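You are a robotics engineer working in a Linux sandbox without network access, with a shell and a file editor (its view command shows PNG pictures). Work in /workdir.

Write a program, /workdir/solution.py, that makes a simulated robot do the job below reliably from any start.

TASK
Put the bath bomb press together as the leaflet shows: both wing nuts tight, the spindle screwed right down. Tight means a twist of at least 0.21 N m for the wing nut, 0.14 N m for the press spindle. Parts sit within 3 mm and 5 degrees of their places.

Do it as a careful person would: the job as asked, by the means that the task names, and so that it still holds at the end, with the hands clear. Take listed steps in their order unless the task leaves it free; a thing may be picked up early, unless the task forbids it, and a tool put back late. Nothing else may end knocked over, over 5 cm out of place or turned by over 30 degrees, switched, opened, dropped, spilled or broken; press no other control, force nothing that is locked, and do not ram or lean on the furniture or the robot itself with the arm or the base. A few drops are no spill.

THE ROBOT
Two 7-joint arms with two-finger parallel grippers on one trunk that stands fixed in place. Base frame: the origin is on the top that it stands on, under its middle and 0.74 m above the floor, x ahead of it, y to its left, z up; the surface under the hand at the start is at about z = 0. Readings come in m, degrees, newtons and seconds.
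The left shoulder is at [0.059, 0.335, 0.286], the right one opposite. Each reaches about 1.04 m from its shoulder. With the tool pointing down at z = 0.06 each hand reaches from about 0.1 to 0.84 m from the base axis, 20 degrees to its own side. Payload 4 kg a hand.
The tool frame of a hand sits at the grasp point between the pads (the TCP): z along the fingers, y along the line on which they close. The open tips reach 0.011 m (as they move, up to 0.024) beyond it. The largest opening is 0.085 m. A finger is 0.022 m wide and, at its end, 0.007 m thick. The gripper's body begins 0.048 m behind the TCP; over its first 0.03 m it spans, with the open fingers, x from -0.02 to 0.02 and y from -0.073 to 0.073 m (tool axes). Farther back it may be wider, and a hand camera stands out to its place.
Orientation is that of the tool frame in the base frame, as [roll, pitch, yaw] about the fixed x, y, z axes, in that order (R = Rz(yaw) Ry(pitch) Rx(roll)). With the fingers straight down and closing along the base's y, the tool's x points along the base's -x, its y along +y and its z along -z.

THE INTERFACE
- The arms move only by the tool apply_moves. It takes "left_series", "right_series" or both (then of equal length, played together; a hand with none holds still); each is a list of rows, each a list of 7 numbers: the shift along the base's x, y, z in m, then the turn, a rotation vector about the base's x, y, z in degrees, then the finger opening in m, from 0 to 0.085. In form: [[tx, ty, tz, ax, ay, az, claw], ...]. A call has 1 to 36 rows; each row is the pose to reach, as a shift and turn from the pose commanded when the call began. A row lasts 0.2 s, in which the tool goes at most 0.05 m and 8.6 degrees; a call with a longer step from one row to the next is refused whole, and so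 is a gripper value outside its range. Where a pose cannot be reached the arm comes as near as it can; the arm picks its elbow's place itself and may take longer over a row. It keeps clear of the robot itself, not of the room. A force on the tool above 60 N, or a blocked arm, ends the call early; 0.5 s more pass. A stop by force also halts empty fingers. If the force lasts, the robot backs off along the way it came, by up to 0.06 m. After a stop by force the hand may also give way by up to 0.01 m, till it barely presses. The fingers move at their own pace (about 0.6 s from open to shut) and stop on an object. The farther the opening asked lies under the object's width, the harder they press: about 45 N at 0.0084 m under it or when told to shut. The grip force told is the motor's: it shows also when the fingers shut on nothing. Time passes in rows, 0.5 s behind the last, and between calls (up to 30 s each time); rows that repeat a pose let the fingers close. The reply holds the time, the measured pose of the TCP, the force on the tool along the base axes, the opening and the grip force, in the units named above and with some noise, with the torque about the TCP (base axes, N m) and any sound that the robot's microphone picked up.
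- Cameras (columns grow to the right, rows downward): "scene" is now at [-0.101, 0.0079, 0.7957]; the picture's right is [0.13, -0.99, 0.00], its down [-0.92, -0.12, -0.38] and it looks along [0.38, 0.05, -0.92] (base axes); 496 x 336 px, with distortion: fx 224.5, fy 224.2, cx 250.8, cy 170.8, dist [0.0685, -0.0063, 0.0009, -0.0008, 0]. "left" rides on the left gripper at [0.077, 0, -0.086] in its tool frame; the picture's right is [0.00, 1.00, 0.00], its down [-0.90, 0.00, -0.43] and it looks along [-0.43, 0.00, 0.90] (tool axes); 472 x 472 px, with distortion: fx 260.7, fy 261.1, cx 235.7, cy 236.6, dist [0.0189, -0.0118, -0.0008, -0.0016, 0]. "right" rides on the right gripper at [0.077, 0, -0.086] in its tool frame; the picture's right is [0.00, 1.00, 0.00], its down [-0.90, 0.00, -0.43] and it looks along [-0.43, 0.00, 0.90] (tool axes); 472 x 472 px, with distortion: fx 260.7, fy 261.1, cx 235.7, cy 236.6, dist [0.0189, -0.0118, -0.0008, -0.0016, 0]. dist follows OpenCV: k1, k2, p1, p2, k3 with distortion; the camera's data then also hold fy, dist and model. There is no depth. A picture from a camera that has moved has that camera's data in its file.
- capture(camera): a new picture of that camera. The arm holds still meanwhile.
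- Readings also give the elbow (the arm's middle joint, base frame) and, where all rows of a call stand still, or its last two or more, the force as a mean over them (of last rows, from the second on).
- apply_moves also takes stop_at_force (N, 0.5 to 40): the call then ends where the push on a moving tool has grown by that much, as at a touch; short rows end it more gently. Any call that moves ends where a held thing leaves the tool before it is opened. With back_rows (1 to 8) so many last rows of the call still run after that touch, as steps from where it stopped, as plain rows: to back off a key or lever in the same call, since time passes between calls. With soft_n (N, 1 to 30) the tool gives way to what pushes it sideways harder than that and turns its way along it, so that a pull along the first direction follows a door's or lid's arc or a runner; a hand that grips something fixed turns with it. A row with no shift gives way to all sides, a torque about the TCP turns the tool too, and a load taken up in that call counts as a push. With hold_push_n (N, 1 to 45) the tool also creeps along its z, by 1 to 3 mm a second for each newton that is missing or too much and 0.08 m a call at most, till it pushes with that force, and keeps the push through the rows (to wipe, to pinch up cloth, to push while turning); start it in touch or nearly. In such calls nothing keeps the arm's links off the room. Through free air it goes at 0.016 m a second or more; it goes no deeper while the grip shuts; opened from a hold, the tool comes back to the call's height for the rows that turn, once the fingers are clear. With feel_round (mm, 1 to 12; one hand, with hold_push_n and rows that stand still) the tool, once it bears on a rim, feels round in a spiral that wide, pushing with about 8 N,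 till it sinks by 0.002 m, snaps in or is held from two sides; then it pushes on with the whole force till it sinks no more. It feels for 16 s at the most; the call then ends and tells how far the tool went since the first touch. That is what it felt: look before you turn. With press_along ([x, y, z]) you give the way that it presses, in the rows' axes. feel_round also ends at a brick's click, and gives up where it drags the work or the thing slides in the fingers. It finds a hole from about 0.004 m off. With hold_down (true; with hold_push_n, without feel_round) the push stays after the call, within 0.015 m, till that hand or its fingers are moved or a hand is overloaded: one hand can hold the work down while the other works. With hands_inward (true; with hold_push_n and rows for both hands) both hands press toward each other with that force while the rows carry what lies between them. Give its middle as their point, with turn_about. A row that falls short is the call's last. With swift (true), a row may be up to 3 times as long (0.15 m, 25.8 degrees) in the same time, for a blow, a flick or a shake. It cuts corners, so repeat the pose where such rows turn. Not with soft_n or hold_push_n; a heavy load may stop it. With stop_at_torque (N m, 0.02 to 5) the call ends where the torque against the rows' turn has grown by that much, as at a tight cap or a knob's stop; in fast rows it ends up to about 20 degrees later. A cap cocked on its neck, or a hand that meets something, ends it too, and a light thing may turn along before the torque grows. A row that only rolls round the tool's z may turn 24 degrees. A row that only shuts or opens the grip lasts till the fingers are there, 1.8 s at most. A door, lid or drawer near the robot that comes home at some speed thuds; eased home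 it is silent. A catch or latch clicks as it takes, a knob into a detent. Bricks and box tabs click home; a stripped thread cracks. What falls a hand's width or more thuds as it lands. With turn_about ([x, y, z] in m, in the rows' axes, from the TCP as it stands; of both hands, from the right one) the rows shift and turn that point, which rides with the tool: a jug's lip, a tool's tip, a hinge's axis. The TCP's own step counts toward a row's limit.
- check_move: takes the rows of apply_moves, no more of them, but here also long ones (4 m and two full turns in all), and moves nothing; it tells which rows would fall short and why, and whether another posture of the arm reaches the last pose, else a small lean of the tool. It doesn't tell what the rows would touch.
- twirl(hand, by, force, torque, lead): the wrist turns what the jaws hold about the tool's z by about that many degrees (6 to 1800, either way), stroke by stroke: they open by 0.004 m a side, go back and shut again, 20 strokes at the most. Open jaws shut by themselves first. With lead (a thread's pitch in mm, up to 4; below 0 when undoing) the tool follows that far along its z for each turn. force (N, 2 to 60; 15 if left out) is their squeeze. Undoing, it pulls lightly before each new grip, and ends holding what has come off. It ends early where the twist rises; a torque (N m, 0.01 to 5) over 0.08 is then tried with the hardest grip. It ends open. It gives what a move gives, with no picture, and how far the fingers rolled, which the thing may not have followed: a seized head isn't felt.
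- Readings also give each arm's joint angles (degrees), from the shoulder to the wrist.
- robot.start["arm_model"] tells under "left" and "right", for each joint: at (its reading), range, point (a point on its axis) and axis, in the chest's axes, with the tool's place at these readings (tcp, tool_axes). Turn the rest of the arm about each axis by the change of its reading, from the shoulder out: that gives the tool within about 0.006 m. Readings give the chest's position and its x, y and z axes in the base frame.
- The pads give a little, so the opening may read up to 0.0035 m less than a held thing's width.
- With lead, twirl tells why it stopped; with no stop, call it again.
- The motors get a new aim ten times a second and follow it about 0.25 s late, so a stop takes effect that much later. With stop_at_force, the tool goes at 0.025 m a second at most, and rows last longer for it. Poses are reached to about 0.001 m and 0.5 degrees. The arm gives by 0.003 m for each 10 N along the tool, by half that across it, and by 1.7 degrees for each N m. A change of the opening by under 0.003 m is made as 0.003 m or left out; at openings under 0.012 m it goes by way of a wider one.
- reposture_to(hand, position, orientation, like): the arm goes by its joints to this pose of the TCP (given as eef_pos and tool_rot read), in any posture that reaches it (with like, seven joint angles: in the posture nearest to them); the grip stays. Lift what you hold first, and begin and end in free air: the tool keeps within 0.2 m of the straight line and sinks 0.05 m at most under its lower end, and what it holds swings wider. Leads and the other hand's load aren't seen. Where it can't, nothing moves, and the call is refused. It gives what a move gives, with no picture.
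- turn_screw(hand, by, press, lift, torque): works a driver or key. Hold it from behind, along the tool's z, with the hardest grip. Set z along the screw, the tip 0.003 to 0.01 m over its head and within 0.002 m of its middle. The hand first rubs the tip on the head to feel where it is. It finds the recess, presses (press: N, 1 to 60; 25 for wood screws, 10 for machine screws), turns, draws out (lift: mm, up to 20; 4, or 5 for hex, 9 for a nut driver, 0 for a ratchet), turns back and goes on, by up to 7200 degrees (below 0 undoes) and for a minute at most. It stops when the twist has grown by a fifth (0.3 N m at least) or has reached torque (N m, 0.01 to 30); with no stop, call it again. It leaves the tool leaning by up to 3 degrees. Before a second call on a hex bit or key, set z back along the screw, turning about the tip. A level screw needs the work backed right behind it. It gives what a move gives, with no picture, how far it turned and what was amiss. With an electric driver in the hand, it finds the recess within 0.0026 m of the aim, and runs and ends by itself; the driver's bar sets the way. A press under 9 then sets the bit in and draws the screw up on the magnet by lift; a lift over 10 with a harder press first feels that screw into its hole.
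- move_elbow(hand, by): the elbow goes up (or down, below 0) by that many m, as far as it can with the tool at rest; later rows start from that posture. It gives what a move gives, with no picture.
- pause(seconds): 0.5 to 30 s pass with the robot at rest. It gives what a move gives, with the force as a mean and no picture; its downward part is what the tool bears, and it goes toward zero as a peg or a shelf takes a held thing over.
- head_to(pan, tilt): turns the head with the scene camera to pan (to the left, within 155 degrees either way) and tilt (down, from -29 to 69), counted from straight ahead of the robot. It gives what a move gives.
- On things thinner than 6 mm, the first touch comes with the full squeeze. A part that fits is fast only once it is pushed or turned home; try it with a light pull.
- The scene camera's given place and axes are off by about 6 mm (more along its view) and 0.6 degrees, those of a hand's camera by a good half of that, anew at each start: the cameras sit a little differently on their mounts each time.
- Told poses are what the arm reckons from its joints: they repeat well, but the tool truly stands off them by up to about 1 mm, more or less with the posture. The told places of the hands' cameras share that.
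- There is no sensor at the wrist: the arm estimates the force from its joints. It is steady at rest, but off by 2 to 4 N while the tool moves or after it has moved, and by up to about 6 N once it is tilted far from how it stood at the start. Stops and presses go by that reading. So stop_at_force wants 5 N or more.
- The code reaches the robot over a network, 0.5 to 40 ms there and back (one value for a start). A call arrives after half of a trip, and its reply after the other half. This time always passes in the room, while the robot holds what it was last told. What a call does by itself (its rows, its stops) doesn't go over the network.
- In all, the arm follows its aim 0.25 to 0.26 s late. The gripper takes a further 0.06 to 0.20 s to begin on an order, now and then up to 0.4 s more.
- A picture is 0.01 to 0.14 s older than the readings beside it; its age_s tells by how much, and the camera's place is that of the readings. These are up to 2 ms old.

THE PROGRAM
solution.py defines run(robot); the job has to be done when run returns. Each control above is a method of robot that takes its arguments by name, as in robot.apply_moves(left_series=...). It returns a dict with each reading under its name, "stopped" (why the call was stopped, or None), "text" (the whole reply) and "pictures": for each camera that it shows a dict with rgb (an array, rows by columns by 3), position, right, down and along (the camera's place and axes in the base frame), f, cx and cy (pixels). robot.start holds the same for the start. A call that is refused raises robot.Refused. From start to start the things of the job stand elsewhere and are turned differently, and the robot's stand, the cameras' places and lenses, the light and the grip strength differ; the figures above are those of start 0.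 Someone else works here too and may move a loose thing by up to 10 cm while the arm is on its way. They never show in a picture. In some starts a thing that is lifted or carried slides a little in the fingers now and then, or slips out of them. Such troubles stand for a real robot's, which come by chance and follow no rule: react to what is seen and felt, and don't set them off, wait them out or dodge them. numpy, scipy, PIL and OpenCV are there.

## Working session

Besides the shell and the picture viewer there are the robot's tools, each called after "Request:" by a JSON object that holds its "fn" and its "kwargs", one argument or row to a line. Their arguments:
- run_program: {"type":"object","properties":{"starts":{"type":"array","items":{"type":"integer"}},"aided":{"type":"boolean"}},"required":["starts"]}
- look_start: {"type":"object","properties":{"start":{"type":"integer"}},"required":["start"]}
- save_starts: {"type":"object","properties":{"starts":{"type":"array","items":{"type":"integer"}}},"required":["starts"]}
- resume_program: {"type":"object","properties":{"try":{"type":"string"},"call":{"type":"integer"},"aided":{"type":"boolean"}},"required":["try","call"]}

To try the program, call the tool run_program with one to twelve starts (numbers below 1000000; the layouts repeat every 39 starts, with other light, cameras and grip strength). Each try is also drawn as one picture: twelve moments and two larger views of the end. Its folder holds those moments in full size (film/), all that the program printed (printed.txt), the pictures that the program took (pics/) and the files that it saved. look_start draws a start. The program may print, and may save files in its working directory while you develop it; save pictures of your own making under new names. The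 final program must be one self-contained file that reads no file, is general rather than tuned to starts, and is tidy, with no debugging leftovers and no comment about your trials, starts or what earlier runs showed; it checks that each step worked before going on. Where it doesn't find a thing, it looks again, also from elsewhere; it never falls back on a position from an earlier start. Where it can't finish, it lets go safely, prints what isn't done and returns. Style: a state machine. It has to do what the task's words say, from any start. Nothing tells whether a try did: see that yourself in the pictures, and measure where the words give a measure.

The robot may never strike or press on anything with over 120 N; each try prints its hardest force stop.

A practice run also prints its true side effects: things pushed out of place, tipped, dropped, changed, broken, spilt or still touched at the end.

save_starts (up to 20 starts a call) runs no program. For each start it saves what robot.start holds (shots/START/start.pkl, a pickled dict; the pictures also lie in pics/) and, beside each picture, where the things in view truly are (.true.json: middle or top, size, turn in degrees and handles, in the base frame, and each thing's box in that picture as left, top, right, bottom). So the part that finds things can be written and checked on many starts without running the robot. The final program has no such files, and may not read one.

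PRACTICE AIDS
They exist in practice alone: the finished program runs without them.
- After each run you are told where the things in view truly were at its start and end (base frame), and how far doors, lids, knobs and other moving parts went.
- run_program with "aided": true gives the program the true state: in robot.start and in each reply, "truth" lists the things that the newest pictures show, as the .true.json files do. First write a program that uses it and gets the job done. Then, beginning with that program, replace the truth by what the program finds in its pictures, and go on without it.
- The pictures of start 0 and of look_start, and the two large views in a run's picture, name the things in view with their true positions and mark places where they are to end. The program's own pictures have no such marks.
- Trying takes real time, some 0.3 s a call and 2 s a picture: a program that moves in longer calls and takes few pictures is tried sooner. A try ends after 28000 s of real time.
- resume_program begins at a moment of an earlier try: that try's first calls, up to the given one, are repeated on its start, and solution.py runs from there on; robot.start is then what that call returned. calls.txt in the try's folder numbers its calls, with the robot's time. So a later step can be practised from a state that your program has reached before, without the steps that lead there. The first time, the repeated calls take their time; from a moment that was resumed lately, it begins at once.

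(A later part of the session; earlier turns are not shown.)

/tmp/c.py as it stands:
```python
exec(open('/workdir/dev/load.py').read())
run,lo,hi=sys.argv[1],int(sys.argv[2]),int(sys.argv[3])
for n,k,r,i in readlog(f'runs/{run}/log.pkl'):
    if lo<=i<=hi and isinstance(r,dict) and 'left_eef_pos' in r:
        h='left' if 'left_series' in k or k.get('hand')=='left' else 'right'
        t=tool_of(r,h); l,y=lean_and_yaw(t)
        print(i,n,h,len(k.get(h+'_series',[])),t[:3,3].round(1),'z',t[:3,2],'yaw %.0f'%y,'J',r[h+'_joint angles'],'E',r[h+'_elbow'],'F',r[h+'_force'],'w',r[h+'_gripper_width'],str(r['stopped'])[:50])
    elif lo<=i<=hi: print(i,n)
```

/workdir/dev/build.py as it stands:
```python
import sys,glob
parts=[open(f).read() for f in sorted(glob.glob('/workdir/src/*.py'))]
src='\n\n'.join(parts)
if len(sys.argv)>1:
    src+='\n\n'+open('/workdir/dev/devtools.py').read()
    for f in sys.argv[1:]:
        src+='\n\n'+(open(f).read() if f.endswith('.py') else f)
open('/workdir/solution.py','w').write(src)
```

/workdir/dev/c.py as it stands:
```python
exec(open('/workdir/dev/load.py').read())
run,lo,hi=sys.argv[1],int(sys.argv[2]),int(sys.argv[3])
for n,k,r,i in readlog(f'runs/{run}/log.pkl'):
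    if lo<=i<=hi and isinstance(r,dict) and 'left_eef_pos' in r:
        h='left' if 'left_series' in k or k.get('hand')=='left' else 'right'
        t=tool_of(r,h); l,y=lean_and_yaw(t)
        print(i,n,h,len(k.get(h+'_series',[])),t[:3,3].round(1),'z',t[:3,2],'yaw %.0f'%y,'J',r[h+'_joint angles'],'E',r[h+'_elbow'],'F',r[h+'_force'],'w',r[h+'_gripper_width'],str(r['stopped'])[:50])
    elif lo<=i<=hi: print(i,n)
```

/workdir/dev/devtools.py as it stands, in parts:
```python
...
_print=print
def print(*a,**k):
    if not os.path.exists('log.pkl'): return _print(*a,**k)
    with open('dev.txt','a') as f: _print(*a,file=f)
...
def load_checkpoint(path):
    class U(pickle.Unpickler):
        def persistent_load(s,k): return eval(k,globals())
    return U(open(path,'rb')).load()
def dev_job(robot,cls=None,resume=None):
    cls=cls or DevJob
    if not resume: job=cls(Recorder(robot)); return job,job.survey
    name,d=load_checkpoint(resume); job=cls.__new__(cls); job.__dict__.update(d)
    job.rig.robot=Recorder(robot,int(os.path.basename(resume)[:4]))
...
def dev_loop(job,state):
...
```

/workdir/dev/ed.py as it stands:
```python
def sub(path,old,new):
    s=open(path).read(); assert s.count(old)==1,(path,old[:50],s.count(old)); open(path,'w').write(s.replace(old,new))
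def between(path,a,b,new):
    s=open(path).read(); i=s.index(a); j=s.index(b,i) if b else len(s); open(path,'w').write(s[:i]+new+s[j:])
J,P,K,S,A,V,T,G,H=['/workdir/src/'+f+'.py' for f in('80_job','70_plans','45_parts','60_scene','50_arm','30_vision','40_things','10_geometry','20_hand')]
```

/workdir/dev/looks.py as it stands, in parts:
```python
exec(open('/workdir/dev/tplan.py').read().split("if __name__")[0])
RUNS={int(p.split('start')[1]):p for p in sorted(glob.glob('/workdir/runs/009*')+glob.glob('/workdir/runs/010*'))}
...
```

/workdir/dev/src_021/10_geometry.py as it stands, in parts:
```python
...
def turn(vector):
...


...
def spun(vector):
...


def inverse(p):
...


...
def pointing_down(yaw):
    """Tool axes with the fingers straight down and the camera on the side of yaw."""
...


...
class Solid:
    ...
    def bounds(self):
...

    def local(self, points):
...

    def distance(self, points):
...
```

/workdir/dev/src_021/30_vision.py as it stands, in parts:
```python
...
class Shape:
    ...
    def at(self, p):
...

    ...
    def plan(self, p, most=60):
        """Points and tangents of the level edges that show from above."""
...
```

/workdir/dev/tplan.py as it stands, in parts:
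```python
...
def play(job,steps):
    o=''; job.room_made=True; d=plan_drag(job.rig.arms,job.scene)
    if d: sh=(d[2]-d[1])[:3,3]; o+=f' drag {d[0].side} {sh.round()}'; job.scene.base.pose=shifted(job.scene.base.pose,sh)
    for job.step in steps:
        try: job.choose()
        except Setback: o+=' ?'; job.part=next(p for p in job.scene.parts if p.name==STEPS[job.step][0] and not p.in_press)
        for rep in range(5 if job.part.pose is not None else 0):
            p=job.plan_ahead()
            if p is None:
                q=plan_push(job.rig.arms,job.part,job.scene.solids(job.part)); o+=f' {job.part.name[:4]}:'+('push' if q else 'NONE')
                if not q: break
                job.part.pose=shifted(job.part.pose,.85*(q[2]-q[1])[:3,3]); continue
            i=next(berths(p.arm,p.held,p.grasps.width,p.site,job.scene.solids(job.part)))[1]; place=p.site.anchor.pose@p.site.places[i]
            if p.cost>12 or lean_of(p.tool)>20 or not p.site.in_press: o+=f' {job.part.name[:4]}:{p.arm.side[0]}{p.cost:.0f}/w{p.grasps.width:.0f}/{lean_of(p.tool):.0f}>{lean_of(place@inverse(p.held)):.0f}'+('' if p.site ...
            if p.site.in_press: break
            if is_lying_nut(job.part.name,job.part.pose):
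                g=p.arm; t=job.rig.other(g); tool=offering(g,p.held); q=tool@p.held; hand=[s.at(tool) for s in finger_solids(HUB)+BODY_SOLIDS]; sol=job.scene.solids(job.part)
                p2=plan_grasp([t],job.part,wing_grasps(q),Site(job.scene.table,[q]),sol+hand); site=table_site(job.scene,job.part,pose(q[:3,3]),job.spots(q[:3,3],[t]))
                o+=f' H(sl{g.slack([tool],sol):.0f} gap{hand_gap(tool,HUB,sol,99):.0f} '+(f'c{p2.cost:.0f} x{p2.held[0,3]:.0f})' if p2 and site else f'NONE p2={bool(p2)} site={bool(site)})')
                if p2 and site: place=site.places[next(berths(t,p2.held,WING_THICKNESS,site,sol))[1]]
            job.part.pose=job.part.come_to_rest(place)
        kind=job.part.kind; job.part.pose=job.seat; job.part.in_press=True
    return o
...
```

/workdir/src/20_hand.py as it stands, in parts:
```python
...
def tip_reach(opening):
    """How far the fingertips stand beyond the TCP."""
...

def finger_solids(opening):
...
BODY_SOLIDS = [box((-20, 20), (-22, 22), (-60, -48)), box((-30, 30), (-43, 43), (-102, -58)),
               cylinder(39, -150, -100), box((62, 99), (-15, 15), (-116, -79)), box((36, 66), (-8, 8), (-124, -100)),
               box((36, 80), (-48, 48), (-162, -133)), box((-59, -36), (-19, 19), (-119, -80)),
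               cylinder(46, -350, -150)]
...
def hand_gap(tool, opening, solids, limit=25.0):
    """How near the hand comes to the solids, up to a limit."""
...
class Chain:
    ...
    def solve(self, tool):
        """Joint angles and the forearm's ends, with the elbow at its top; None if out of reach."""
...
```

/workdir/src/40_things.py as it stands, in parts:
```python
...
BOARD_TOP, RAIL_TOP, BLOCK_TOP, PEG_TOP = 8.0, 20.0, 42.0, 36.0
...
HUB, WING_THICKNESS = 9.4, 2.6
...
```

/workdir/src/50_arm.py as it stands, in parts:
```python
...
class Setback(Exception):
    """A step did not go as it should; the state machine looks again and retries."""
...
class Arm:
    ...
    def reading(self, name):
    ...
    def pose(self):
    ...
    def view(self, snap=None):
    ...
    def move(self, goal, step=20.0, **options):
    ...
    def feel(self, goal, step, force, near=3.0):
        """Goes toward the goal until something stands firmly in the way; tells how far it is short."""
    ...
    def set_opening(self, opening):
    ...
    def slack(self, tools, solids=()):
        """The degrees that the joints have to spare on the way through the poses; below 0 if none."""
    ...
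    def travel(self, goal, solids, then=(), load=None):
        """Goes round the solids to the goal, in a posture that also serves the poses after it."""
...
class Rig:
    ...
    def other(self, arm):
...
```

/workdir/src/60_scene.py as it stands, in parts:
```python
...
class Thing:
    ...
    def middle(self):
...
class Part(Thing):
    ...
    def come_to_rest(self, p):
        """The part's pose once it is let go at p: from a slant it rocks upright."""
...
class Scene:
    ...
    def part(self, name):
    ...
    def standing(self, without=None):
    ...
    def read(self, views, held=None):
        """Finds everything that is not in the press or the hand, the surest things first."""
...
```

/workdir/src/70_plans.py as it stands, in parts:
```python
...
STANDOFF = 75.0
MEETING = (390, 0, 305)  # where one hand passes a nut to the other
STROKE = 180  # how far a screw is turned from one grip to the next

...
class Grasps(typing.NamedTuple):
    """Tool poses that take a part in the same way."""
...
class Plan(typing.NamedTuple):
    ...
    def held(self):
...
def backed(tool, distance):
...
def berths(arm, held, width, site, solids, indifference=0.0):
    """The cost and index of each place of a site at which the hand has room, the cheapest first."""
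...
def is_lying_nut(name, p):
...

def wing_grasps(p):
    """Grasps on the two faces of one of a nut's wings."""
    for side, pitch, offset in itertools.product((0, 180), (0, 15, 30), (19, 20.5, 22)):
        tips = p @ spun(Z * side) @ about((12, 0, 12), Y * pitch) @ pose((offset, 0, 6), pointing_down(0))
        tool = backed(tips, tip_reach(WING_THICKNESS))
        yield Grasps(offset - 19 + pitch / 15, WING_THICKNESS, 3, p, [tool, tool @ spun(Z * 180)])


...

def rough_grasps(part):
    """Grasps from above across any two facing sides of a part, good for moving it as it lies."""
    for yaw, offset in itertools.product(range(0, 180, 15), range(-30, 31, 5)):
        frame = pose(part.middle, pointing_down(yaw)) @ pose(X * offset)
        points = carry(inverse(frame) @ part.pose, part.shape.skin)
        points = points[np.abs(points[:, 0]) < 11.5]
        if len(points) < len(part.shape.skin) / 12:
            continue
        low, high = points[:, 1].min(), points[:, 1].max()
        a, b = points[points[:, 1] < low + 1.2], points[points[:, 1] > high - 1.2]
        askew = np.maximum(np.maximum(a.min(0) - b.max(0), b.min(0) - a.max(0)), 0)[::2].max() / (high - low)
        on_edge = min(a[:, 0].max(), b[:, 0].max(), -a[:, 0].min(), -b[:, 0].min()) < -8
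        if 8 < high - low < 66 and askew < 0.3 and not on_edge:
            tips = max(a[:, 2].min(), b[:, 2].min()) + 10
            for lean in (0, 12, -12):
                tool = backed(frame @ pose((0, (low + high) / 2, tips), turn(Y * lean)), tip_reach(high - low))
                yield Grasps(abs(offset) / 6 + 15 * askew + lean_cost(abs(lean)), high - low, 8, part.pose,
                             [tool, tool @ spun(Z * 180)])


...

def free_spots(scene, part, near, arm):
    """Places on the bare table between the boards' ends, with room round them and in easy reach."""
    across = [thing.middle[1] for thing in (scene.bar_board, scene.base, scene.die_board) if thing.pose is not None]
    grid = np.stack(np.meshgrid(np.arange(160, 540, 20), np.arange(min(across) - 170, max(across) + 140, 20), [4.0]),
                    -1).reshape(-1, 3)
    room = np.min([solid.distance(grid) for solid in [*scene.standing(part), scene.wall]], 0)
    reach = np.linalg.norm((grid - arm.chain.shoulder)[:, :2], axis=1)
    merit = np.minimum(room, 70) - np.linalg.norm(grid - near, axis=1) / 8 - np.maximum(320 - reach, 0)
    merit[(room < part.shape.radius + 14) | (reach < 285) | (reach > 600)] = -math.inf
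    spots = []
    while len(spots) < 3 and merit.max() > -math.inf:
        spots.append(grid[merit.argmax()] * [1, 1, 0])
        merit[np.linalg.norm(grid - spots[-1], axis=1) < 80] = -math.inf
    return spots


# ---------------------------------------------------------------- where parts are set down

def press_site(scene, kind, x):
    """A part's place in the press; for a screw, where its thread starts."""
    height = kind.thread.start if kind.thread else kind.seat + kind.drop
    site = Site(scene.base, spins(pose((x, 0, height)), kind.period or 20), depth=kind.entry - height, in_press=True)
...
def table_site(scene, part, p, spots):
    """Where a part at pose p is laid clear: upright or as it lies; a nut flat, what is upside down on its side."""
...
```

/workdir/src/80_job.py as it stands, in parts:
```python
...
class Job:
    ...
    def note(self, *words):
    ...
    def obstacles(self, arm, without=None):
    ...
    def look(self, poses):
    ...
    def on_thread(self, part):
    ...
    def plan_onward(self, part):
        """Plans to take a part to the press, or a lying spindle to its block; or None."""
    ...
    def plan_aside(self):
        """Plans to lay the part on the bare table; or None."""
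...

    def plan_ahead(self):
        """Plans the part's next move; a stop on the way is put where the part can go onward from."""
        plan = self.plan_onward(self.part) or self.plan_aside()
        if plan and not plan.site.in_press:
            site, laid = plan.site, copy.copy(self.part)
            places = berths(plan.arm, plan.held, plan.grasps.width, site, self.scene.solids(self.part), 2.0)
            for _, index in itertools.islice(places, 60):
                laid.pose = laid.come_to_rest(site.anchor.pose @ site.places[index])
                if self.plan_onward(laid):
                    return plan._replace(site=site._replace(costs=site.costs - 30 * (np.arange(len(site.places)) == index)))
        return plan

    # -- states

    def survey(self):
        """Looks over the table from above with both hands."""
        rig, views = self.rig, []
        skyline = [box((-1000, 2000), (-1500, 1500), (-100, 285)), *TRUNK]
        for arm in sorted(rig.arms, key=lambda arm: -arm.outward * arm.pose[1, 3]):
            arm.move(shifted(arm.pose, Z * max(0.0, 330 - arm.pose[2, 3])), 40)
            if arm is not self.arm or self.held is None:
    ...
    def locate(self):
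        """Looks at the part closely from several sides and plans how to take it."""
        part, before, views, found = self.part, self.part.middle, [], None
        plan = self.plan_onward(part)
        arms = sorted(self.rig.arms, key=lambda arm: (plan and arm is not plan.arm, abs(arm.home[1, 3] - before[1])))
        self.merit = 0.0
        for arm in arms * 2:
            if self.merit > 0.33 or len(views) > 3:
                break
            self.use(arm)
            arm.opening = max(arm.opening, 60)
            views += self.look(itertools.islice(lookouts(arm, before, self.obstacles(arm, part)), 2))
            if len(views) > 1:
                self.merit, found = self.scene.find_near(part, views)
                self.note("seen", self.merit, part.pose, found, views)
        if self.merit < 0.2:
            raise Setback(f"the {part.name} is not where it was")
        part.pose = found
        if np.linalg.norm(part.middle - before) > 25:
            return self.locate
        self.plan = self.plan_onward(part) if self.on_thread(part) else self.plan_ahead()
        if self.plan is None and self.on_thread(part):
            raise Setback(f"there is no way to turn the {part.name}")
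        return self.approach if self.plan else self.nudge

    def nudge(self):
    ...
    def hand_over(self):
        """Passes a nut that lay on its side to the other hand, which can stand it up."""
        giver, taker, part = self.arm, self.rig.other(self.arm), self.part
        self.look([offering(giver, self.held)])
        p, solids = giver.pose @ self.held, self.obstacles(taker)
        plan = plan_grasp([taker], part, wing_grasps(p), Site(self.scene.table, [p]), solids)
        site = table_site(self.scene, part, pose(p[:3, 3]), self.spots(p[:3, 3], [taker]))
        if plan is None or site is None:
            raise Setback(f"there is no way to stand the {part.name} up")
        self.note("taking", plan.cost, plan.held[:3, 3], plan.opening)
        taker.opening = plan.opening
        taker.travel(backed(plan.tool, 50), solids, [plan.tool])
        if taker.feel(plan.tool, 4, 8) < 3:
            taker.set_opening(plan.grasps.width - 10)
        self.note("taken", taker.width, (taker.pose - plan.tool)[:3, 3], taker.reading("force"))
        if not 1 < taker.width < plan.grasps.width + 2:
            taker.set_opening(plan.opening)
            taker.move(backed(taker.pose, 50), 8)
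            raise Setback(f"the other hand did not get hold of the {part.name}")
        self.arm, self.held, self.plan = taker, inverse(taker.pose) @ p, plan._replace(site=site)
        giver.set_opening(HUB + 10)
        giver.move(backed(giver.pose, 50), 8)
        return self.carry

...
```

```bash
cd /workdir; cat > /tmp/e.py <<'E'
exec(open('/workdir/dev/ed.py').read())
between(P,"def wing_grasps","def rough_grasps",'''def meeting(giver):
    """The pose of the hand that takes a nut over from the given one."""
    return pose(MEETING, turn(X * 20 * giver.outward) @ pointing_down(0))


def wing_hold(giver, held):
    """A tool pose, in the frame of a nut held by its hub, on the faces of the free wing; or None."""
    hand = [solid.at(inverse(held)) for solid in finger_solids(HUB) + BODY_SOLIDS]
    tips = pose((7, 0, 14.5), turn(Y * 35)) @ pose(X * 11, pointing_down(0))
    for side, spin in itertools.product((0, 180), repeat=2):
        hold = spun(Z * side) @ backed(tips, tip_reach(WING_THICKNESS)) @ spun(Z * spin)
        offer = meeting(giver) @ inverse(held @ hold)
        if offer[1, 2] * giver.outward < 0 and hand_gap(hold, WING_OPENING, hand) > 2.5:
            return hold
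    return None


''')
sub(P,"MEETING = (390, 0, 305)  # where one hand passes a nut to the other\n","MEETING = (390, 0, 330)  # where one hand passes a nut to the other\nWING_OPENING = 16.0\n")
between(P,"def free_spots","# ---------------------------------------------------------------- where parts",'''def free_spots(scene, part, near, arm):
    """Places on the table or a board, with room round them and in easy reach."""
    boards = [board.solids[0] for board in (scene.bar_board, scene.die_board) if board.pose is not None]
    across = [thing.middle[1] for thing in (scene.bar_board, scene.base, scene.die_board) if thing.pose is not None]
    xs, ys = np.arange(160, 540, 20), np.arange(min(across) - 170, max(across) + 140, 20)
    grid, need = np.stack(np.meshgrid(xs, ys, [0.0]), -1).reshape(-1, 3), part.shape.radius + 14
    for board in boards:
        grid[(np.abs(board.local(grid)) < board.half - need)[:, :2].all(1), 2] = BOARD_TOP
    solids = [*scene.standing(part), scene.wall]
    room = np.min([np.where(solid.bounds[5] > grid[:, 2] + 4, solid.distance(grid + 4 * Z), 70) for solid in solids], 0)
    reach = np.linalg.norm((grid - arm.chain.shoulder)[:, :2], axis=1)
    merit = np.minimum(room, 70) - np.linalg.norm(grid - near, axis=1) / 8 - np.maximum(320 - reach, 0)
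    merit[(room < need) | (reach < 285) | (reach > 600)] = -math.inf
    spots = []
    while len(spots) < 3 and merit.max() > -math.inf:
        spots.append(grid[merit.argmax()])
        merit[np.linalg.norm(grid - spots[-1], axis=1) < 80] = -math.inf
    return spots


''')
between(J,"        giver, taker, part = self.arm","        giver.set_opening(HUB + 10)",'''        giver, taker, part = self.arm, self.rig.other(self.arm), self.part
        self.view()
        hold = wing_hold(giver, self.held)
        site = table_site(self.scene, part, pose(MEETING), self.spots(np.array(MEETING), [taker]))
        if hold is None or site is None:
            return self.carry
        self.look([meeting(giver) @ inverse(self.held @ hold)])
        nut = giver.pose @ self.held
        taker.opening = WING_OPENING
        taker.travel(backed(nut @ hold, 50), self.obstacles(taker), [nut @ hold])
        if taker.feel(nut @ hold, 4, 8) < 3:
            taker.set_opening(0)
        self.note("taken", taker.width, (taker.pose - nut @ hold)[:3, 3], taker.reading("force"))
        if not 1 < taker.width < WING_THICKNESS + 2:
            taker.set_opening(WING_OPENING)
            taker.move(backed(taker.pose, 50), 8)
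            raise Setback(f"the other hand did not get hold of the {part.name}")
        self.arm, self.held = taker, inverse(taker.pose) @ nut
        self.plan = self.plan._replace(site=site, grasps=self.plan.grasps._replace(width=WING_THICKNESS, pose=pose()))
''')
between('/workdir/dev/tplan.py',"                g=p.arm;","            job.part.pose=job.part.come_to_rest",'''                g=p.arm; t=job.rig.other(g); hold=wing_hold(g,p.held); sol=job.scene.solids(job.part); site=table_site(job.scene,job.part,pose(MEETING),job.spots(np.array(MEETING),[t]))
                if hold is None or site is None: o+=f' H(NONE {hold is None} {site is None})'
                else:
                    tool=meeting(g)@inverse(p.held@hold); hand=[s.at(tool) for s in finger_solids(HUB)+BODY_SOLIDS]
                    c,i=next(berths(t,inverse(hold),WING_THICKNESS,site,sol),(-1,0)); place=site.places[i]
                    o+=f' H(sl{g.slack([tool],sol):.0f}/{t.slack([backed(meeting(g),50),meeting(g)],sol+hand):.0f} gap{hand_gap(tool,HUB,sol,99):.0f}/{hand_gap(meeting(g),16,hand):.0f} c{c:.0f} z{place[2,3]:.0f})'
''')
E
python3 /tmp/e.py; python3 dev/build.py; seq 0 38 | xargs -P2 -n1 python3 /workdir/dev/tplan.py 2>&1 | cut -c1-250 | sort -n
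```

```text
0:  wing:r5/w9/0>3tab H(sl14/40 gap99/6 c13 z0) wing:r6/w9/0>3tab H(sl14/40 gap99/6 c13 z0) spin:r28/w48/30>60bar 2s
1:  lowe:r13/w48/12>12tab wing:r5/w9/0>3tab H(sl14/40 gap98/6 c13 z0) wing:r20/w9/18>18tab H(NONE True False) wing:r5/w9/3>3tab H(sl14/40 gap98/6 c13 z0) 7s
2:  ? wing:r6/w9/0>3tab H(sl4/40 gap99/6 c14 z0) spin:r24/w48/30>60bar 2s
3:  rise:l11/w58/12>12tab wing:r5/w9/8>3tab H(sl14/40 gap99/6 c13 z0) wing:r6/w9/0>3tab H(sl14/40 gap99/6 c13 z0) spin:r26/w48/23>52bar 8s
4:  wing:r9/w9/0>3tab H(sl14/40 gap99/6 c14 z0) wing:r9/w9/0>3tab H(sl14/40 gap93/6 c14 z0) spin:r25/w48/30>60bar 3s
5:  rise:l30/w58/37>37tab uppe:l15/w18/15>15 wing:r4/w9/0>3tab H(sl14/40 gap99/6 c13 z0) spin:r16/w47/0>0tab spin:r28/w48/30>60bar 15s
6:  wing:r6/w9/0>3tab H(sl14/40 gap99/6 c13 z0) wing:r6/w9/0>3tab H(sl14/40 gap99/6 c13 z0) spin:r12/w21/0>0tab spin:l28/w48/38>52bar 5s
7:  plat:push plat:l36/w44/12>12tab wing:r6/w9/0>3tab H(sl14/40 gap99/6 c14 z8) wing:r10/w9/0>3tab H(sl14/40 gap93/6 c14 z8) spin:r10/w21/0>0tab spin:r25/w48/45>45bar 7s
8:  lowe:l12/w48/12>12tab plat:l12/w40/8>8 wing:r6/w9/0>3tab H(sl4/40 gap99/6 c14 z0) spin:r10/w20/0>0tab spin:r25/w48/30>60bar 7s
9:  wing:r7/w9/0>3tab H(sl14/40 gap99/6 c13 z0) wing:r15/w9/0>3tab H(sl14/40 gap99/6 c13 z0) spin:r25/w48/45>45bar 4s
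10:  drag right [ 28. -28.   0.] rise:r28/w54/12>12tab ? wing:l6/w9/0>3tab H(sl4/40 gap99/6 c14 z0) spin:l14/w55/0>0tab spin:r22/w48/30>45bar 9s
11:  uppe:l11/w18/36>23 wing:l2/w14/0>0tab wing:r5/w9/0>3tab H(sl14/40 gap99/6 c13 z0) spin:r25/w48/45>45bar 4s
12:  wing:r4/w9/8>3tab H(sl14/40 gap73/6 c13 z0) wing:l7/w16/12>12tab wing:r6/w9/0>3tab H(sl14/40 gap99/6 c13 z0) wing:l7/w16/12>12tab spin:r10/w21/0>0tab spin:r25/w48/30>60bar 7s
13:  lowe:l12/w48/8>8 spri:l13/w20/15>15 wing:r5/w9/0>3tab H(sl14/40 gap99/6 c13 z0) wing:r6/w9/0>3tab H(sl14/40 gap99/6 c13 z0) spin:r14/w47/0>0tab spin:r24/w48/45>45bar 5s
14:  slee:l14/w56/15>15 wing:l5/w9/0>3tab H(sl4/40 gap99/6 c14 z0) wing:l11/w9/0>3tab H(sl4/40 gap99/6 c14 z0) spin:r15/w16/0>0tab spin:r24/w48/38>53bar 6s
15:  lowe:l12/w48/13>7 wing:r6/w9/0>3tab H(sl14/40 gap99/6 c13 z0) spin:r14/w21/0>0tab spin:r25/w48/45>45bar 5s
16:  plat:push plat:push plat:push plat:push plat:r16/w40/30>30 spin:r15/w55/0>0tab spin:r25/w48/45>45bar 4s
17:  rise:r10/w58/8>8tab lowe:l12/w48/8>8 wing:r5/w9/15>3tab H(sl14/40 gap99/6 c13 z0) wing:r6/w9/0>3tab H(sl14/40 gap99/6 c13 z0) spin:r10/w21/0>0tab spin:l26/w48/38>52bar 8s
18:  wing:r4/w9/19>3tab H(sl14/40 gap99/6 c13 z0) wing:r5/w9/0>3tab H(sl14/40 gap99/6 c13 z0) spin:r22/w48/13>60bar 4s
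19:  lowe:r12/w48/8>8 plat:push plat:push plat:push plat:r16/w40/30>30 wing:r7/w9/8>3tab H(sl14/40 gap88/6 c14 z0) wing:r5/w9/0>3tab H(sl4/40 gap86/6 c15 z0) spin:r16/w17/0>0tab spin:r25/w48/30>60bar 7s
20:  lowe:r13/w48/8>8 wing:r4/w9/0>3tab H(sl14/40 gap99/6 c13 z0) wing:r8/w9/0>3tab H(sl14/40 gap99/6 c13 z0) spin:r10/w20/0>0tab spin:l36/w48/30>60bar 4s
21:  wing:r9/w9/3>9tab H(sl23/40 gap99/3 c14 z8) spin:r25/w48/30>60bar 3s
22:  lowe:l13/w48/12>12tab wing:l8/w9/15>3tab H(sl14/40 gap99/6 c14 z0) wing:r5/w9/0>3tab H(sl14/40 gap99/6 c13 z0) spin:r30/w48/30>60bar 6s
23:  lowe:r19/w48/8>8 wing:r5/w9/0>3tab H(sl14/40 gap99/6 c13 z0) spin:r27/w48/23>60bar 4s
24:  wing:r5/w9/0>3tab H(sl14/40 gap99/6 c13 z0) wing:r8/w9/0>3tab H(sl14/40 gap99/6 c13 z0) spin:r14/w55/0>0tab spin:r25/w48/30>60bar 5s
25:  wing:r4/w9/0>3tab H(sl14/40 gap99/6 c13 z0) wing:l7/w9/0>3tab H(sl14/40 gap99/6 c13 z0) spin:r13/w21/0>0tab spin:r21/w48/15>60bar 5s
26:  rise:r12/w58/10>0 slee:r13/w56/8>8 uppe:r13/w18/15>15 wing:r6/w9/15>3tab H(sl14/40 gap97/6 c15 z0) wing:r7/w9/0>3tab H(sl14/40 gap97/6 c15 z0) spin:r25/w48/15>60bar 5s
27:  rise:l10/w58/8>8tab ? wing:l6/w9/0>3tab H(sl14/40 gap96/6 c13 z0) wing:l8/w9/0>3tab H(sl20/40 gap99/6 c14 z0) spin:l26/w48/30>60bar 7s
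28:  wing:r5/w9/0>3tab H(sl4/40 gap99/6 c14 z0) wing:r7/w9/0>3tab H(sl20/40 gap99/6 c14 z0) 3s
29:  ? ? wing:r4/w9/4>3tab H(sl14/40 gap99/6 c13 z0) spin:r22/w48/23>52bar 3s
30:  rise:l13/w58/12>12tab plat:l16/w40/15>15 wing:r4/w9/0>3tab H(sl14/40 gap99/6 c13 z0) wing:l6/w9/0>3tab H(sl4/40 gap99/6 c14 z8) spin:r11/w20/0>0tab spin:r25/w48/45>45bar 7s
31:  uppe:l14/w18/27>23 wing:l5/w9/0>3tab H(sl14/40 gap99/6 c13 z0) spin:r23/w48/23>53bar 5s
32:  lowe:l8/w50/0>17tab wing:r6/w9/0>3tab H(sl14/40 gap99/6 c13 z0) wing:r6/w9/0>3tab H(sl14/40 gap99/6 c13 z0) spin:r13/w55/0>0tab spin:r24/w48/30>60bar 6s
33:  wing:r8/w9/12>3tab H(sl4/40 gap99/6 c15 z0) wing:r6/w9/8>3tab H(sl20/40 gap70/6 c15 z0) spin:r16/w20/12>12tab spin:r21/w48/45>30bar 6s
34:  uppe:l7/w18/27>15 wing:r10/w9/0>3tab H(sl4/40 gap99/6 c14 z0) wing:l7/w9/0>3tab H(sl4/40 gap99/6 c14 z0) spin:r24/w48/30>60bar 4s
35:  wing:r6/w9/0>3tab H(sl4/40 gap99/6 c14 z0) spin:l14/w55/0>0tab spin:r20/w48/45>30bar 4s
36:  wing:r7/w9/0>3tab H(sl14/40 gap99/6 c13 z0) wing:r6/w9/0>3tab H(sl14/40 gap99/6 c13 z0) spin:r14/w21/0>0tab spin:l28/w48/15>60bar 3s
37:  lowe:l9/w48/11>15tab wing:r5/w9/0>3tab H(sl14/40 gap99/6 c13 z0) wing:r5/w9/0>3tab H(sl14/40 gap99/6 c13 z0) spin:l26/w48/15>60bar 5s
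38:  wing:l6/w9/0>3tab H(sl4/40 gap99/6 c14 z0) wing:push wing:r7/w9/0>3tab H(sl4/40 gap99/6 c14 z0) spin:r10/w21/0>0tab spin:l30/w48/30>60bar 4s
```

```bash
cd /workdir; cat > /tmp/e.py <<'E'
exec(open('/workdir/dev/ed.py').read())
between(J,"    def plan_ahead(self):","    # -- states",'''    def with_way_onward(self, plan):
        """The plan, with a stop on the way put where the part can go onward from."""
        site, laid = plan.site, copy.copy(self.part)
        places = berths(plan.arm, plan.held, plan.grasps.width, site, self.scene.solids(self.part), 2.0)
        for _, index in itertools.islice(places, 0 if site.in_press else 60):
            laid.pose = laid.come_to_rest(site.anchor.pose @ site.places[index])
            if self.plan_onward(laid):
                return plan._replace(site=site._replace(costs=site.costs - 30 * (np.arange(len(site.places)) == index)))
        return plan

''')
sub(J,'''        self.plan = self.plan_onward(part) if self.on_thread(part) else self.plan_ahead()
        if self.plan is None and self.on_thread(part):
            raise Setback(f"there is no way to turn the {part.name}")
        return self.approach if self.plan else self.nudge
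''','''        plan = self.plan_onward(part)
        if plan is None and self.on_thread(part):
            raise Setback(f"there is no way to turn the {part.name}")
        plan = plan or self.plan_aside()
        if plan is None:
            return self.nudge
        self.plan = plan if is_lying_nut(part.name, part.pose) else self.with_way_onward(plan)
        return self.approach
''')
sub(J,'''        self.plan = self.plan._replace(site=site, grasps=self.plan.grasps._replace(width=WING_THICKNESS, pose=pose()))
''','''        grasps = Grasps(0, WING_THICKNESS, 0, pose(), [hold])
        self.plan = self.with_way_onward(Plan(0, taker, grasps, hold, WING_OPENING, site))
''')
D='/workdir/dev/tplan.py'
sub(D,"            p=job.plan_ahead()\n","            p=job.plan_onward(job.part) or job.plan_aside()\n            if p and not is_lying_nut(job.part.name,job.part.pose): p=job.with_way_onward(p)\n")
sub(D,"                    c,i=next(berths(t,","                    site=job.with_way_onward(Plan(0,t,Grasps(0,WING_THICKNESS,0,pose(),[hold]),hold,16,site)).site\n                    if os.environ.get('V'): _print(g.side,g.chain.solve(tool)[0].round(),t.chain.solve(meeting(g))[0].round())\n                    c,i=next(berths(t,")
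E
python3 /tmp/e.py; python3 dev/build.py; V=1 python3 dev/tplan.py 12 2 0 27 | cut -c1-250
```

```text
right [  0.  21.  -0. 128. -80.  73.  93.] [ 34.  13.   0.  91. -18.  66. -28.]
right [  0.  21.   0. 128. -80.  73. -87.] [ 34.  13.   0.  91. -18.  66. -28.]
12:  wing:r4/w9/8>3tab H(sl14/40 gap73/6 c-17 z0) wing:r6/w9/0>3tab H(sl14/40 gap99/6 c-17 z0) spin:r10/w21/0>0tab spin:r25/w48/30>60bar 5s
right [   0.   24.    0.  122.  -79.   73. -160.] [ 34.  13.   0.  91. -18.  66. -28.]
2:  ? wing:r6/w9/0>3tab H(sl4/40 gap99/6 c-16 z0) spin:r24/w48/30>60bar 3s
right [  0.  21.   0. 128. -80.  73.  93.] [ 34.  13.  -0.  91. -18.  66. -28.]
right [  0.  21.  -0. 128. -80.  73.  93.] [ 34.  13.  -0.  91. -18.  66. -28.]
0:  wing:r5/w9/0>3tab H(sl14/40 gap99/6 c-17 z0) wing:r6/w9/0>3tab H(sl14/40 gap99/6 c-17 z0) spin:r28/w48/30>60bar 3s
left [  0.  21.  -0. 128. -80.  73. -87.] [ 34.  13.  -0.  91. -18.  66. -28.]
left [  0.  24.  -0. 122. -79.  73.  20.] [ 34.  13.  -0.  91. -18.  66. -28.]
27:  rise:l10/w58/8>8tab ? wing:l6/w9/0>3tab H(sl14/40 gap96/6 c-17 z0) wing:l8/w9/0>3tab H(sl20/40 gap99/6 c-16 z0) spin:l26/w48/30>60bar 3s
```

```bash
cd /workdir; cat > dev/auto.py <<'E'
def run(robot):
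    import glob
    path=None
    if robot.start['time_s']>0:
        for f in sorted(glob.glob('/workdir/runs/*/dev.txt')):
            for l in open(f):
                w=l.replace('[','').replace(']','').split()
                if l.startswith('[') and abs(float(w[1][2:])-robot.start['time_s'])<3:
                    p=f'{os.path.dirname(f)}/cp/{int(w[0]):04d}_{w[3]}_{w[4]}.pkl'
                    if os.path.exists(p) and path is None:
                        r=load_checkpoint(p)[1]['rig'].readings
                        if all(np.allclose(r[k],robot.start[k],atol=.0006) for k in('left_eef_pos','right_eef_pos')): path=p
        print('resuming',path); assert path
    job,state=dev_job(robot,resume=path); job.most=45; dev_loop(job,state)
E
python3 dev/build.py dev/auto.py; ls runs/021_start1/cp | grep -E '_(8|9|10)_choose' ; ls runs/021_start2/cp | grep -E '_(8|9|10)_choose'
```

```text
0370_8_choose.pkl
0510_9_choose.pkl
0634_10_choose.pkl
0735_10_choose.pkl
0792_10_choose.pkl
0842_10_choose.pkl
0902_10_choose.pkl
0959_10_choose.pkl
1009_10_choose.pkl
1067_10_choose.pkl
1124_10_choose.pkl
1176_10_choose.pkl
0313_8_choose.pkl
0406_9_choose.pkl
0517_9_choose.pkl
0613_9_choose.pkl
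```

Request:
{"fn": "resume_program", "kwargs": {
  "try": "runs/021_start1",
  "call": 370,
  "aided": true
}}

```text
start 1: the program crashed; ended at 534 s after 0 calls; force stops 0; side effects: none; picture: runs/023_start1/film.png
truly, at the start (base frame, m): press base middle [0.186, 0.032, 0.085], turned 11.0 degrees; riser ring middle [0.169, 0.203, 0.015], turned -92.0 degrees; lower die middle [0.175, 0.363, 0.027], turned -92.0 degrees; mould sleeve middle [0.305, 0.214, 0.039], turned -38.0 degrees; upper die middle [0.186, 0.292, 0.032], turned 142.0 degrees; press platen middle [0.208, -0.275, 0.024], turned -65.0 degrees; cross bar middle [0.266, -0.247, 0.029], turned -65.0 degrees; return spring middle [0.265, 0.279, 0.059], turned -92.0 degrees; return spring middle [0.268, 0.354, 0.059], turned -92.0 degrees; press spindle middle [0.34, -0.257, 0.046], turned -146.0 degrees; wing nut middle [0.335, -0.084, 0.007], turned -164.0 degrees; wing nut middle [0.34, -0.174, 0.007], turned 153.0 degrees; leaflet middle [0.519, 0.018, 0.133], turned -87.0 degrees; bar and nut board middle [0.262, -0.249, 0.021], turned -65.0 degrees; die and spring board middle [0.22, 0.281, 0.018], turned -92.0 degrees
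truly, at the end (base frame, m): press base middle [0.186, 0.032, 0.085], turned 11.0 degrees; riser ring middle [0.186, 0.032, 0.023], turned -102.0 degrees; mould sleeve middle [0.187, 0.032, 0.061], turned -68.0 degrees; upper die middle [0.186, 0.032, 0.092], turned 148.0 degrees; press platen middle [0.208, -0.275, 0.024], turned -65.0 degrees; cross bar middle [0.266, -0.247, 0.029], turned -65.0 degrees; return spring middle [0.118, 0.018, 0.067], turned -57.0 degrees; return spring middle [0.254, 0.05, 0.193], turned -46.0 degrees; press spindle middle [0.34, -0.257, 0.046], turned -146.0 degrees; wing nut middle [0.335, -0.084, 0.007], turned -164.0 degrees; wing nut middle [0.34, -0.174, 0.007], turned 153.0 degrees
Traceback (most recent call last):
  File "solution.py", line 2341, in run
    if l.startswith('[') and abs(float(w[1][2:])-robot.start['time_s'])<3:
                                 ~~~~~^^^^^^^^^^
ValueError: could not convert string to float: ','
```

```bash
cd /workdir; sed -n '368,372p' runs/021_start1/calls.txt | cut -c1-200; grep -n '^\[' runs/021_start1/dev.txt | sed -n '30,75p' | cut -c1-80; head -5 runs/021_start1/calls.txt | cut -c1-200; wc -l runs/021_start1/calls.txt
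```

```text
368 528.1 s capture
369 528.4 s check_move
370 534.3 s apply_moves
371 534.5 s check_move
372 538.3 s apply_moves
70:[138 t=210 cpu=41] 2 verify sleeve
73:[144 t=214 cpu=41] 3 choose sleeve
74:[144 t=214 cpu=41] 3 locate upper die
77:[152 t=227 cpu=43] 3 approach upper die
79:[155 t=230 cpu=43] 3 grasp upper die
82:[160 t=236 cpu=43] 3 carry upper die
87:[166 t=242 cpu=44] 3 insert upper die
89:[168 t=246 cpu=44] 3 release upper die
90:[170 t=249 cpu=44] 3 verify upper die
93:[176 t=253 cpu=44] 4 choose upper die
94:[176 t=253 cpu=44] 4 locate spring
97:[182 t=259 cpu=45] 4 approach spring
99:[185 t=262 cpu=46] 4 grasp spring
102:[190 t=269 cpu=46] 4 carry spring
106:[196 t=275 cpu=47] 4 insert spring
108:[201 t=288 cpu=47] 4 release spring
109:[203 t=290 cpu=47] 4 verify spring
112:[209 t=296 cpu=48] 5 choose spring
113:[209 t=296 cpu=48] 5 locate spring
116:[218 t=308 cpu=50] 5 approach spring
118:[221 t=312 cpu=50] 5 grasp spring
121:[226 t=319 cpu=50] 5 carry spring
125:[232 t=325 cpu=51] 5 insert spring
129:[239 t=348 cpu=51] 5 recover spring
130:[239 t=348 cpu=51] 5 carry spring
134:[245 t=354 cpu=51] 5 insert spring
138:[250 t=376 cpu=51] 5 recover spring
139:[250 t=376 cpu=51] 5 carry spring
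143:[256 t=382 cpu=52] 5 insert spring
147:[263 t=407 cpu=52] 5 recover spring
148:[263 t=407 cpu=52] 5 carry spring
150:[266 t=411 cpu=53] 5 insert spring
152:[268 t=414 cpu=53] 5 release spring
153:[270 t=416 cpu=53] 5 locate spring
156:[276 t=422 cpu=54] 5 approach spring
158:[279 t=423 cpu=54] 5 grasp spring
161:[284 t=430 cpu=54] 5 carry spring
165:[290 t=436 cpu=55] 5 insert spring
167:[293 t=446 cpu=55] 5 release spring
168:[295 t=449 cpu=55] 5 verify spring
171:[302 t=455 cpu=56] 6 choose spring
172:[302 t=455 cpu=56] 6 locate platen
175:[309 t=463 cpu=56] 6 approach platen
177:[312 t=466 cpu=56] 6 grasp platen
180:[317 t=472 cpu=56] 6 carry platen
184:[323 t=480 cpu=57] 6 insert platen
1 1.2 s apply_moves
2 1.2 s check_move
3 5.3 s apply_moves
4 6.0 s apply_moves
5 6.1 s check_move
1193 runs/021_start1/calls.txt
```

```bash
cd /workdir; sed -n '99,170p' runs/021_start1/dev.txt | cut -c1-200; sed -i 's/if l.startswith(.\[.) and/if l.startswith("[") and "t=" in l and/' dev/auto.py
```

```text
[185 t=262 cpu=46] 4 grasp spring
    at [0.04 0.33 0.13]
    gripped 19.2 22.3 [-0.1 -0.3 -0.8]
[190 t=269 cpu=46] 4 carry spring
    held 0.81 moved [-0.28  0.27  0.11] turned [ 0.09  0.43 -0.  ]
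    held 0.73 moved [-0.21 -0.07  0.75] turned [-0.11  0.22  0.  ]
    base 0.61 moved [-0.22 -0.01  0.05] turned [ 0.17 -0.03  0.09]
[196 t=275 cpu=47] 4 insert spring
    inserted -0.64 [ 0.22 -1.11] [ 1.4 -1.9  0. ]
[201 t=288 cpu=47] 4 release spring
[203 t=290 cpu=47] 4 verify spring
    base 0.66 moved [0.04 0.05 0.21] turned [-0.06 -0.03 -0.2 ]
    seen 0.61 moved [0.6  0.15 2.17] turned [-0.39 -0.24 64.2 ] | vs truth [0.42 0.65 1.77] tilt 0.4/0
[209 t=296 cpu=48] 5 choose spring
[209 t=296 cpu=48] 5 locate spring
    seen 0.47 moved [ 0.46  0.31 -4.36] turned [ 0.34 -0.31  1.32] | vs truth [ 0.47 -0.03 -7.25] tilt 0.0/0
    plan left cost 9.3 w 20 lean 7 yaw 9 to base True
[218 t=308 cpu=50] 5 approach spring
    seen 0.50 moved [-0.47  0.16 -0.02] turned [0.   0.01 0.  ] | vs truth [ 0.    0.13 -7.27] tilt 0.0/0
[221 t=312 cpu=50] 5 grasp spring
    at [0.16 0.12 0.19]
    gripped 19.2 21.8 [ 1.2  0.  -0.5]
[226 t=319 cpu=50] 5 carry spring
    held 0.62 moved [-0.34 -0.06 -0.32] turned [-0.22  0.29  0.03]
    held 0.63 moved [-9.52 -0.06  0.42] turned [ -0.11 -16.94  -0.08]
    base 0.59 moved [ 0.04 -0.41 -1.08] turned [-0.14 -0.11  0.12]
[232 t=325 cpu=51] 5 insert spring
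    inserted 69.93 [3.28 0.1 ] [ 2.2  1.1 -2.1]
    felt [16.18  1.5  -4.77]
    SETBACK the spring did not go home
[239 t=348 cpu=51] 5 recover spring
[239 t=348 cpu=51] 5 carry spring
    held 0.60 moved [-10.62   0.14   0.27] turned [ -0.01 -21.1   -0.02]
    held 0.45 moved [0.25 0.06 0.24] turned [-0.   -0.05 -0.  ]
    base 0.50 moved [-1.13  0.5   0.3 ] turned [-0.05  0.07  0.12]
[245 t=354 cpu=51] 5 insert spring
    inserted 64.17 [3.21 2.51] [ 1.4  2.6 -0.1]
    felt [ 16.21  10.51 -10.33]
    SETBACK the spring did not go home
[250 t=376 cpu=51] 5 recover spring
[250 t=376 cpu=51] 5 carry spring
    held 0.72 moved [-8.53  0.18  3.06] turned [ 0.06 -8.42  0.23]
    held 0.74 moved [ 0.03 -0.   -0.02] turned [-0.   -0.01 -0.  ]
    base 0.43 moved [ 0.75 -1.31 -0.88] turned [ 0.   -0.02  0.31]
[256 t=382 cpu=52] 5 insert spring
    inserted 52.74 [4.19 4.75] [0.2 1.9 0. ]
    felt [ 12.29  14.85 -26.56]
    SETBACK the spring did not go home
[263 t=407 cpu=52] 5 recover spring
[263 t=407 cpu=52] 5 carry spring
    held 0.50 moved [10.85 -0.28  8.27] turned [-0.01 20.09 -0.03]
[266 t=411 cpu=53] 5 insert spring
    inserted -5.44 [-0.48  0.51] [-0.5  0.1 -1.7]
[268 t=414 cpu=53] 5 release spring
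[270 t=416 cpu=53] 5 locate spring
    seen 0.59 moved [-0.97 -2.68  0.  ] turned [ 0.01 -0.   -0.08] | vs truth [ 0.03 -0.42  0.  ] tilt 0.0/0
    plan left cost 5.0 w 20 lean 0 yaw 40 to base True
[276 t=422 cpu=54] 5 approach spring
    seen 0.59 moved [-0.09  0.14  0.  ] turned [-0.01 -0.02 -0.  ] | vs truth [-0.06 -0.29  0.  ] tilt 0.0/0
[279 t=423 cpu=54] 5 grasp spring
    at [0.24 0.4  0.54]
    gripped 19.6 21.8 [ 1.   2.4 -1.7]
[284 t=430 cpu=54] 5 carry spring
    held 0.70 moved [-0.72  0.05  0.31] turned [ 0.07  0.64 -0.  ]
    held 0.72 moved [0.18 0.03 0.15] turned [-0.14  0.5   0.  ]
    base 0.57 moved [-0.3   1.16 -0.55] turned [-0.01  0.09 -0.51]
[290 t=436 cpu=55] 5 insert spring
    inserted 0.31 [-0.39 -0.22] [ 0.6 -2.1 -0.2]
[293 t=446 cpu=55] 5 release spring
[295 t=449 cpu=55] 5 verify spring
    base 0.60 moved [ 0.28 -0.98  1.95] turned [0.14 0.11 0.55]
    seen 0.51 moved [-0.51  0.12 -0.19] turned [  0.14  -0.17 -88.99] | vs truth [-0.96 -0.22 -0.88] tilt 0.2/0
```

```bash
cd /workdir; ls runs/021_start1/fits | awk -F_ '$1>=226 && $1<=266' | tr '\n' ' '; python3 - <<'E'
import cv2,glob,numpy as np
fs=[f for f in sorted(glob.glob('/workdir/runs/021_start1/fits/*held.jpg')) if 226<=int(f.split('/')[-1][:4])<=266]
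ims=[cv2.imread(f) for f in fs]; ims+= [0*ims[0]]*(8-len(ims))
cv2.imwrite('/tmp/m.jpg',np.vstack([np.hstack(ims[:4]),np.hstack(ims[4:8])]))
E
python3 dev/c.py 021_start1 226 240 | cut -c1-220
```

```text
0229_held.jpg 0232_base.jpg 0232_held.jpg 0242_held.jpg 0245_base.jpg 0245_held.jpg 0253_held.jpg 0256_base.jpg 0256_held.jpg 0266_held.jpg 226 apply_moves left 7 [269.7 354.8 135.5] z [-0.13 -0.01 -0.99] yaw 9 J [2.4, 9.5, 10.8, 135.8, -2.4, 42.2, 1.3] E [0.131, 0.332, 0.7009] F [0.1, 1.5, -3.0] w 0.0192 None
227 check_move
228 apply_moves left 13 [255.8  47.4 298.7] z [-0.03 -0.12 -0.99] yaw 76 J [35.6, 3.5, -14.8, 105.2, -5.6, 67.3, -124.6] E [0.0829, 0.3209, 0.7061] F [1.3, 1.9, -2.1] w 0.0192 None
229 capture
230 check_move
231 apply_moves left 9 [257.3  46.1 277.9] z [-0.14 -0.03 -0.99] yaw 11 J [31.8, 11.2, -20.5, 101.1, -3.4, 72.1, -62.4] E [0.1297, 0.293, 0.699] F [1.2, 0.1, 0.2] w 0.0192 None
232 capture
233 apply_moves left 3 [254.1  45.5 268.2] z [ 0.16  0.04 -0.99] yaw 11 J [43.1, 7.2, -23.2, 107.9, 13.5, 64.4, -83.2] E [0.1009, 0.2999, 0.704] F [2.1, 2.2, -0.7] w 0.0192 None
234 apply_moves left 1 [252.8  45.1 267. ] z [ 0.16  0.03 -0.99] yaw 11 J [42.9, 6.9, -23.2, 108.5, 13.2, 63.6, -83.1] E [0.099, 0.302, 0.704] F [2.2, 1.7, -0.5] w 0.0192 None
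235 apply_moves left 1 [253.7  46.3 266.9] z [ 0.16  0.04 -0.99] yaw 11 J [42.9, 7.2, -23.2, 108.2, 13.4, 64.1, -83.1] E [0.1009, 0.3, 0.7041] F [1.4, 1.4, -0.6] w 0.0192 None
236 apply_moves left 1 [253.2  45.4 268. ] z [ 0.15  0.03 -0.99] yaw 11 J [42.7, 7.0, -23.2, 108.0, 12.9, 64.1, -82.5] E [0.0999, 0.3011, 0.704] F [1.5, 2.1, -0.7] w 0.0192 None
237 apply_moves left 36 [257.1  45.3 198.2] z [ 0.18  0.04 -0.98] yaw 12 J [45.5, 12.7, -22.0, 116.6, 19.3, 51.1, -90.7] E [0.127, 0.27, 0.6969] F [2.2, 1.1, -2.1] w 0.0189 stopped in row 25 (left hand): the force on the
238 apply_moves left 2 [270.   46.7 123.5] z [ 0.16  0.03 -0.99] yaw 11 J [46.5, 21.5, -18.3, 122.6, 26.2, 37.0, -96.0] E [0.1691, 0.2231, 0.6779] F [-1.7, -0.3, 8.6] w 0.0189 None
239 apply_moves left 26 [270.7  48.8 275.4] z [ 0.16  0.03 -0.99] yaw 11 J [40.3, 6.9, -22.5, 106.7, 12.6, 64.6, -79.3] E [0.1002, 0.3029, 0.7041] F [-0.2, 1.0, -2.1] w 0.0189 None
240 check_move
```

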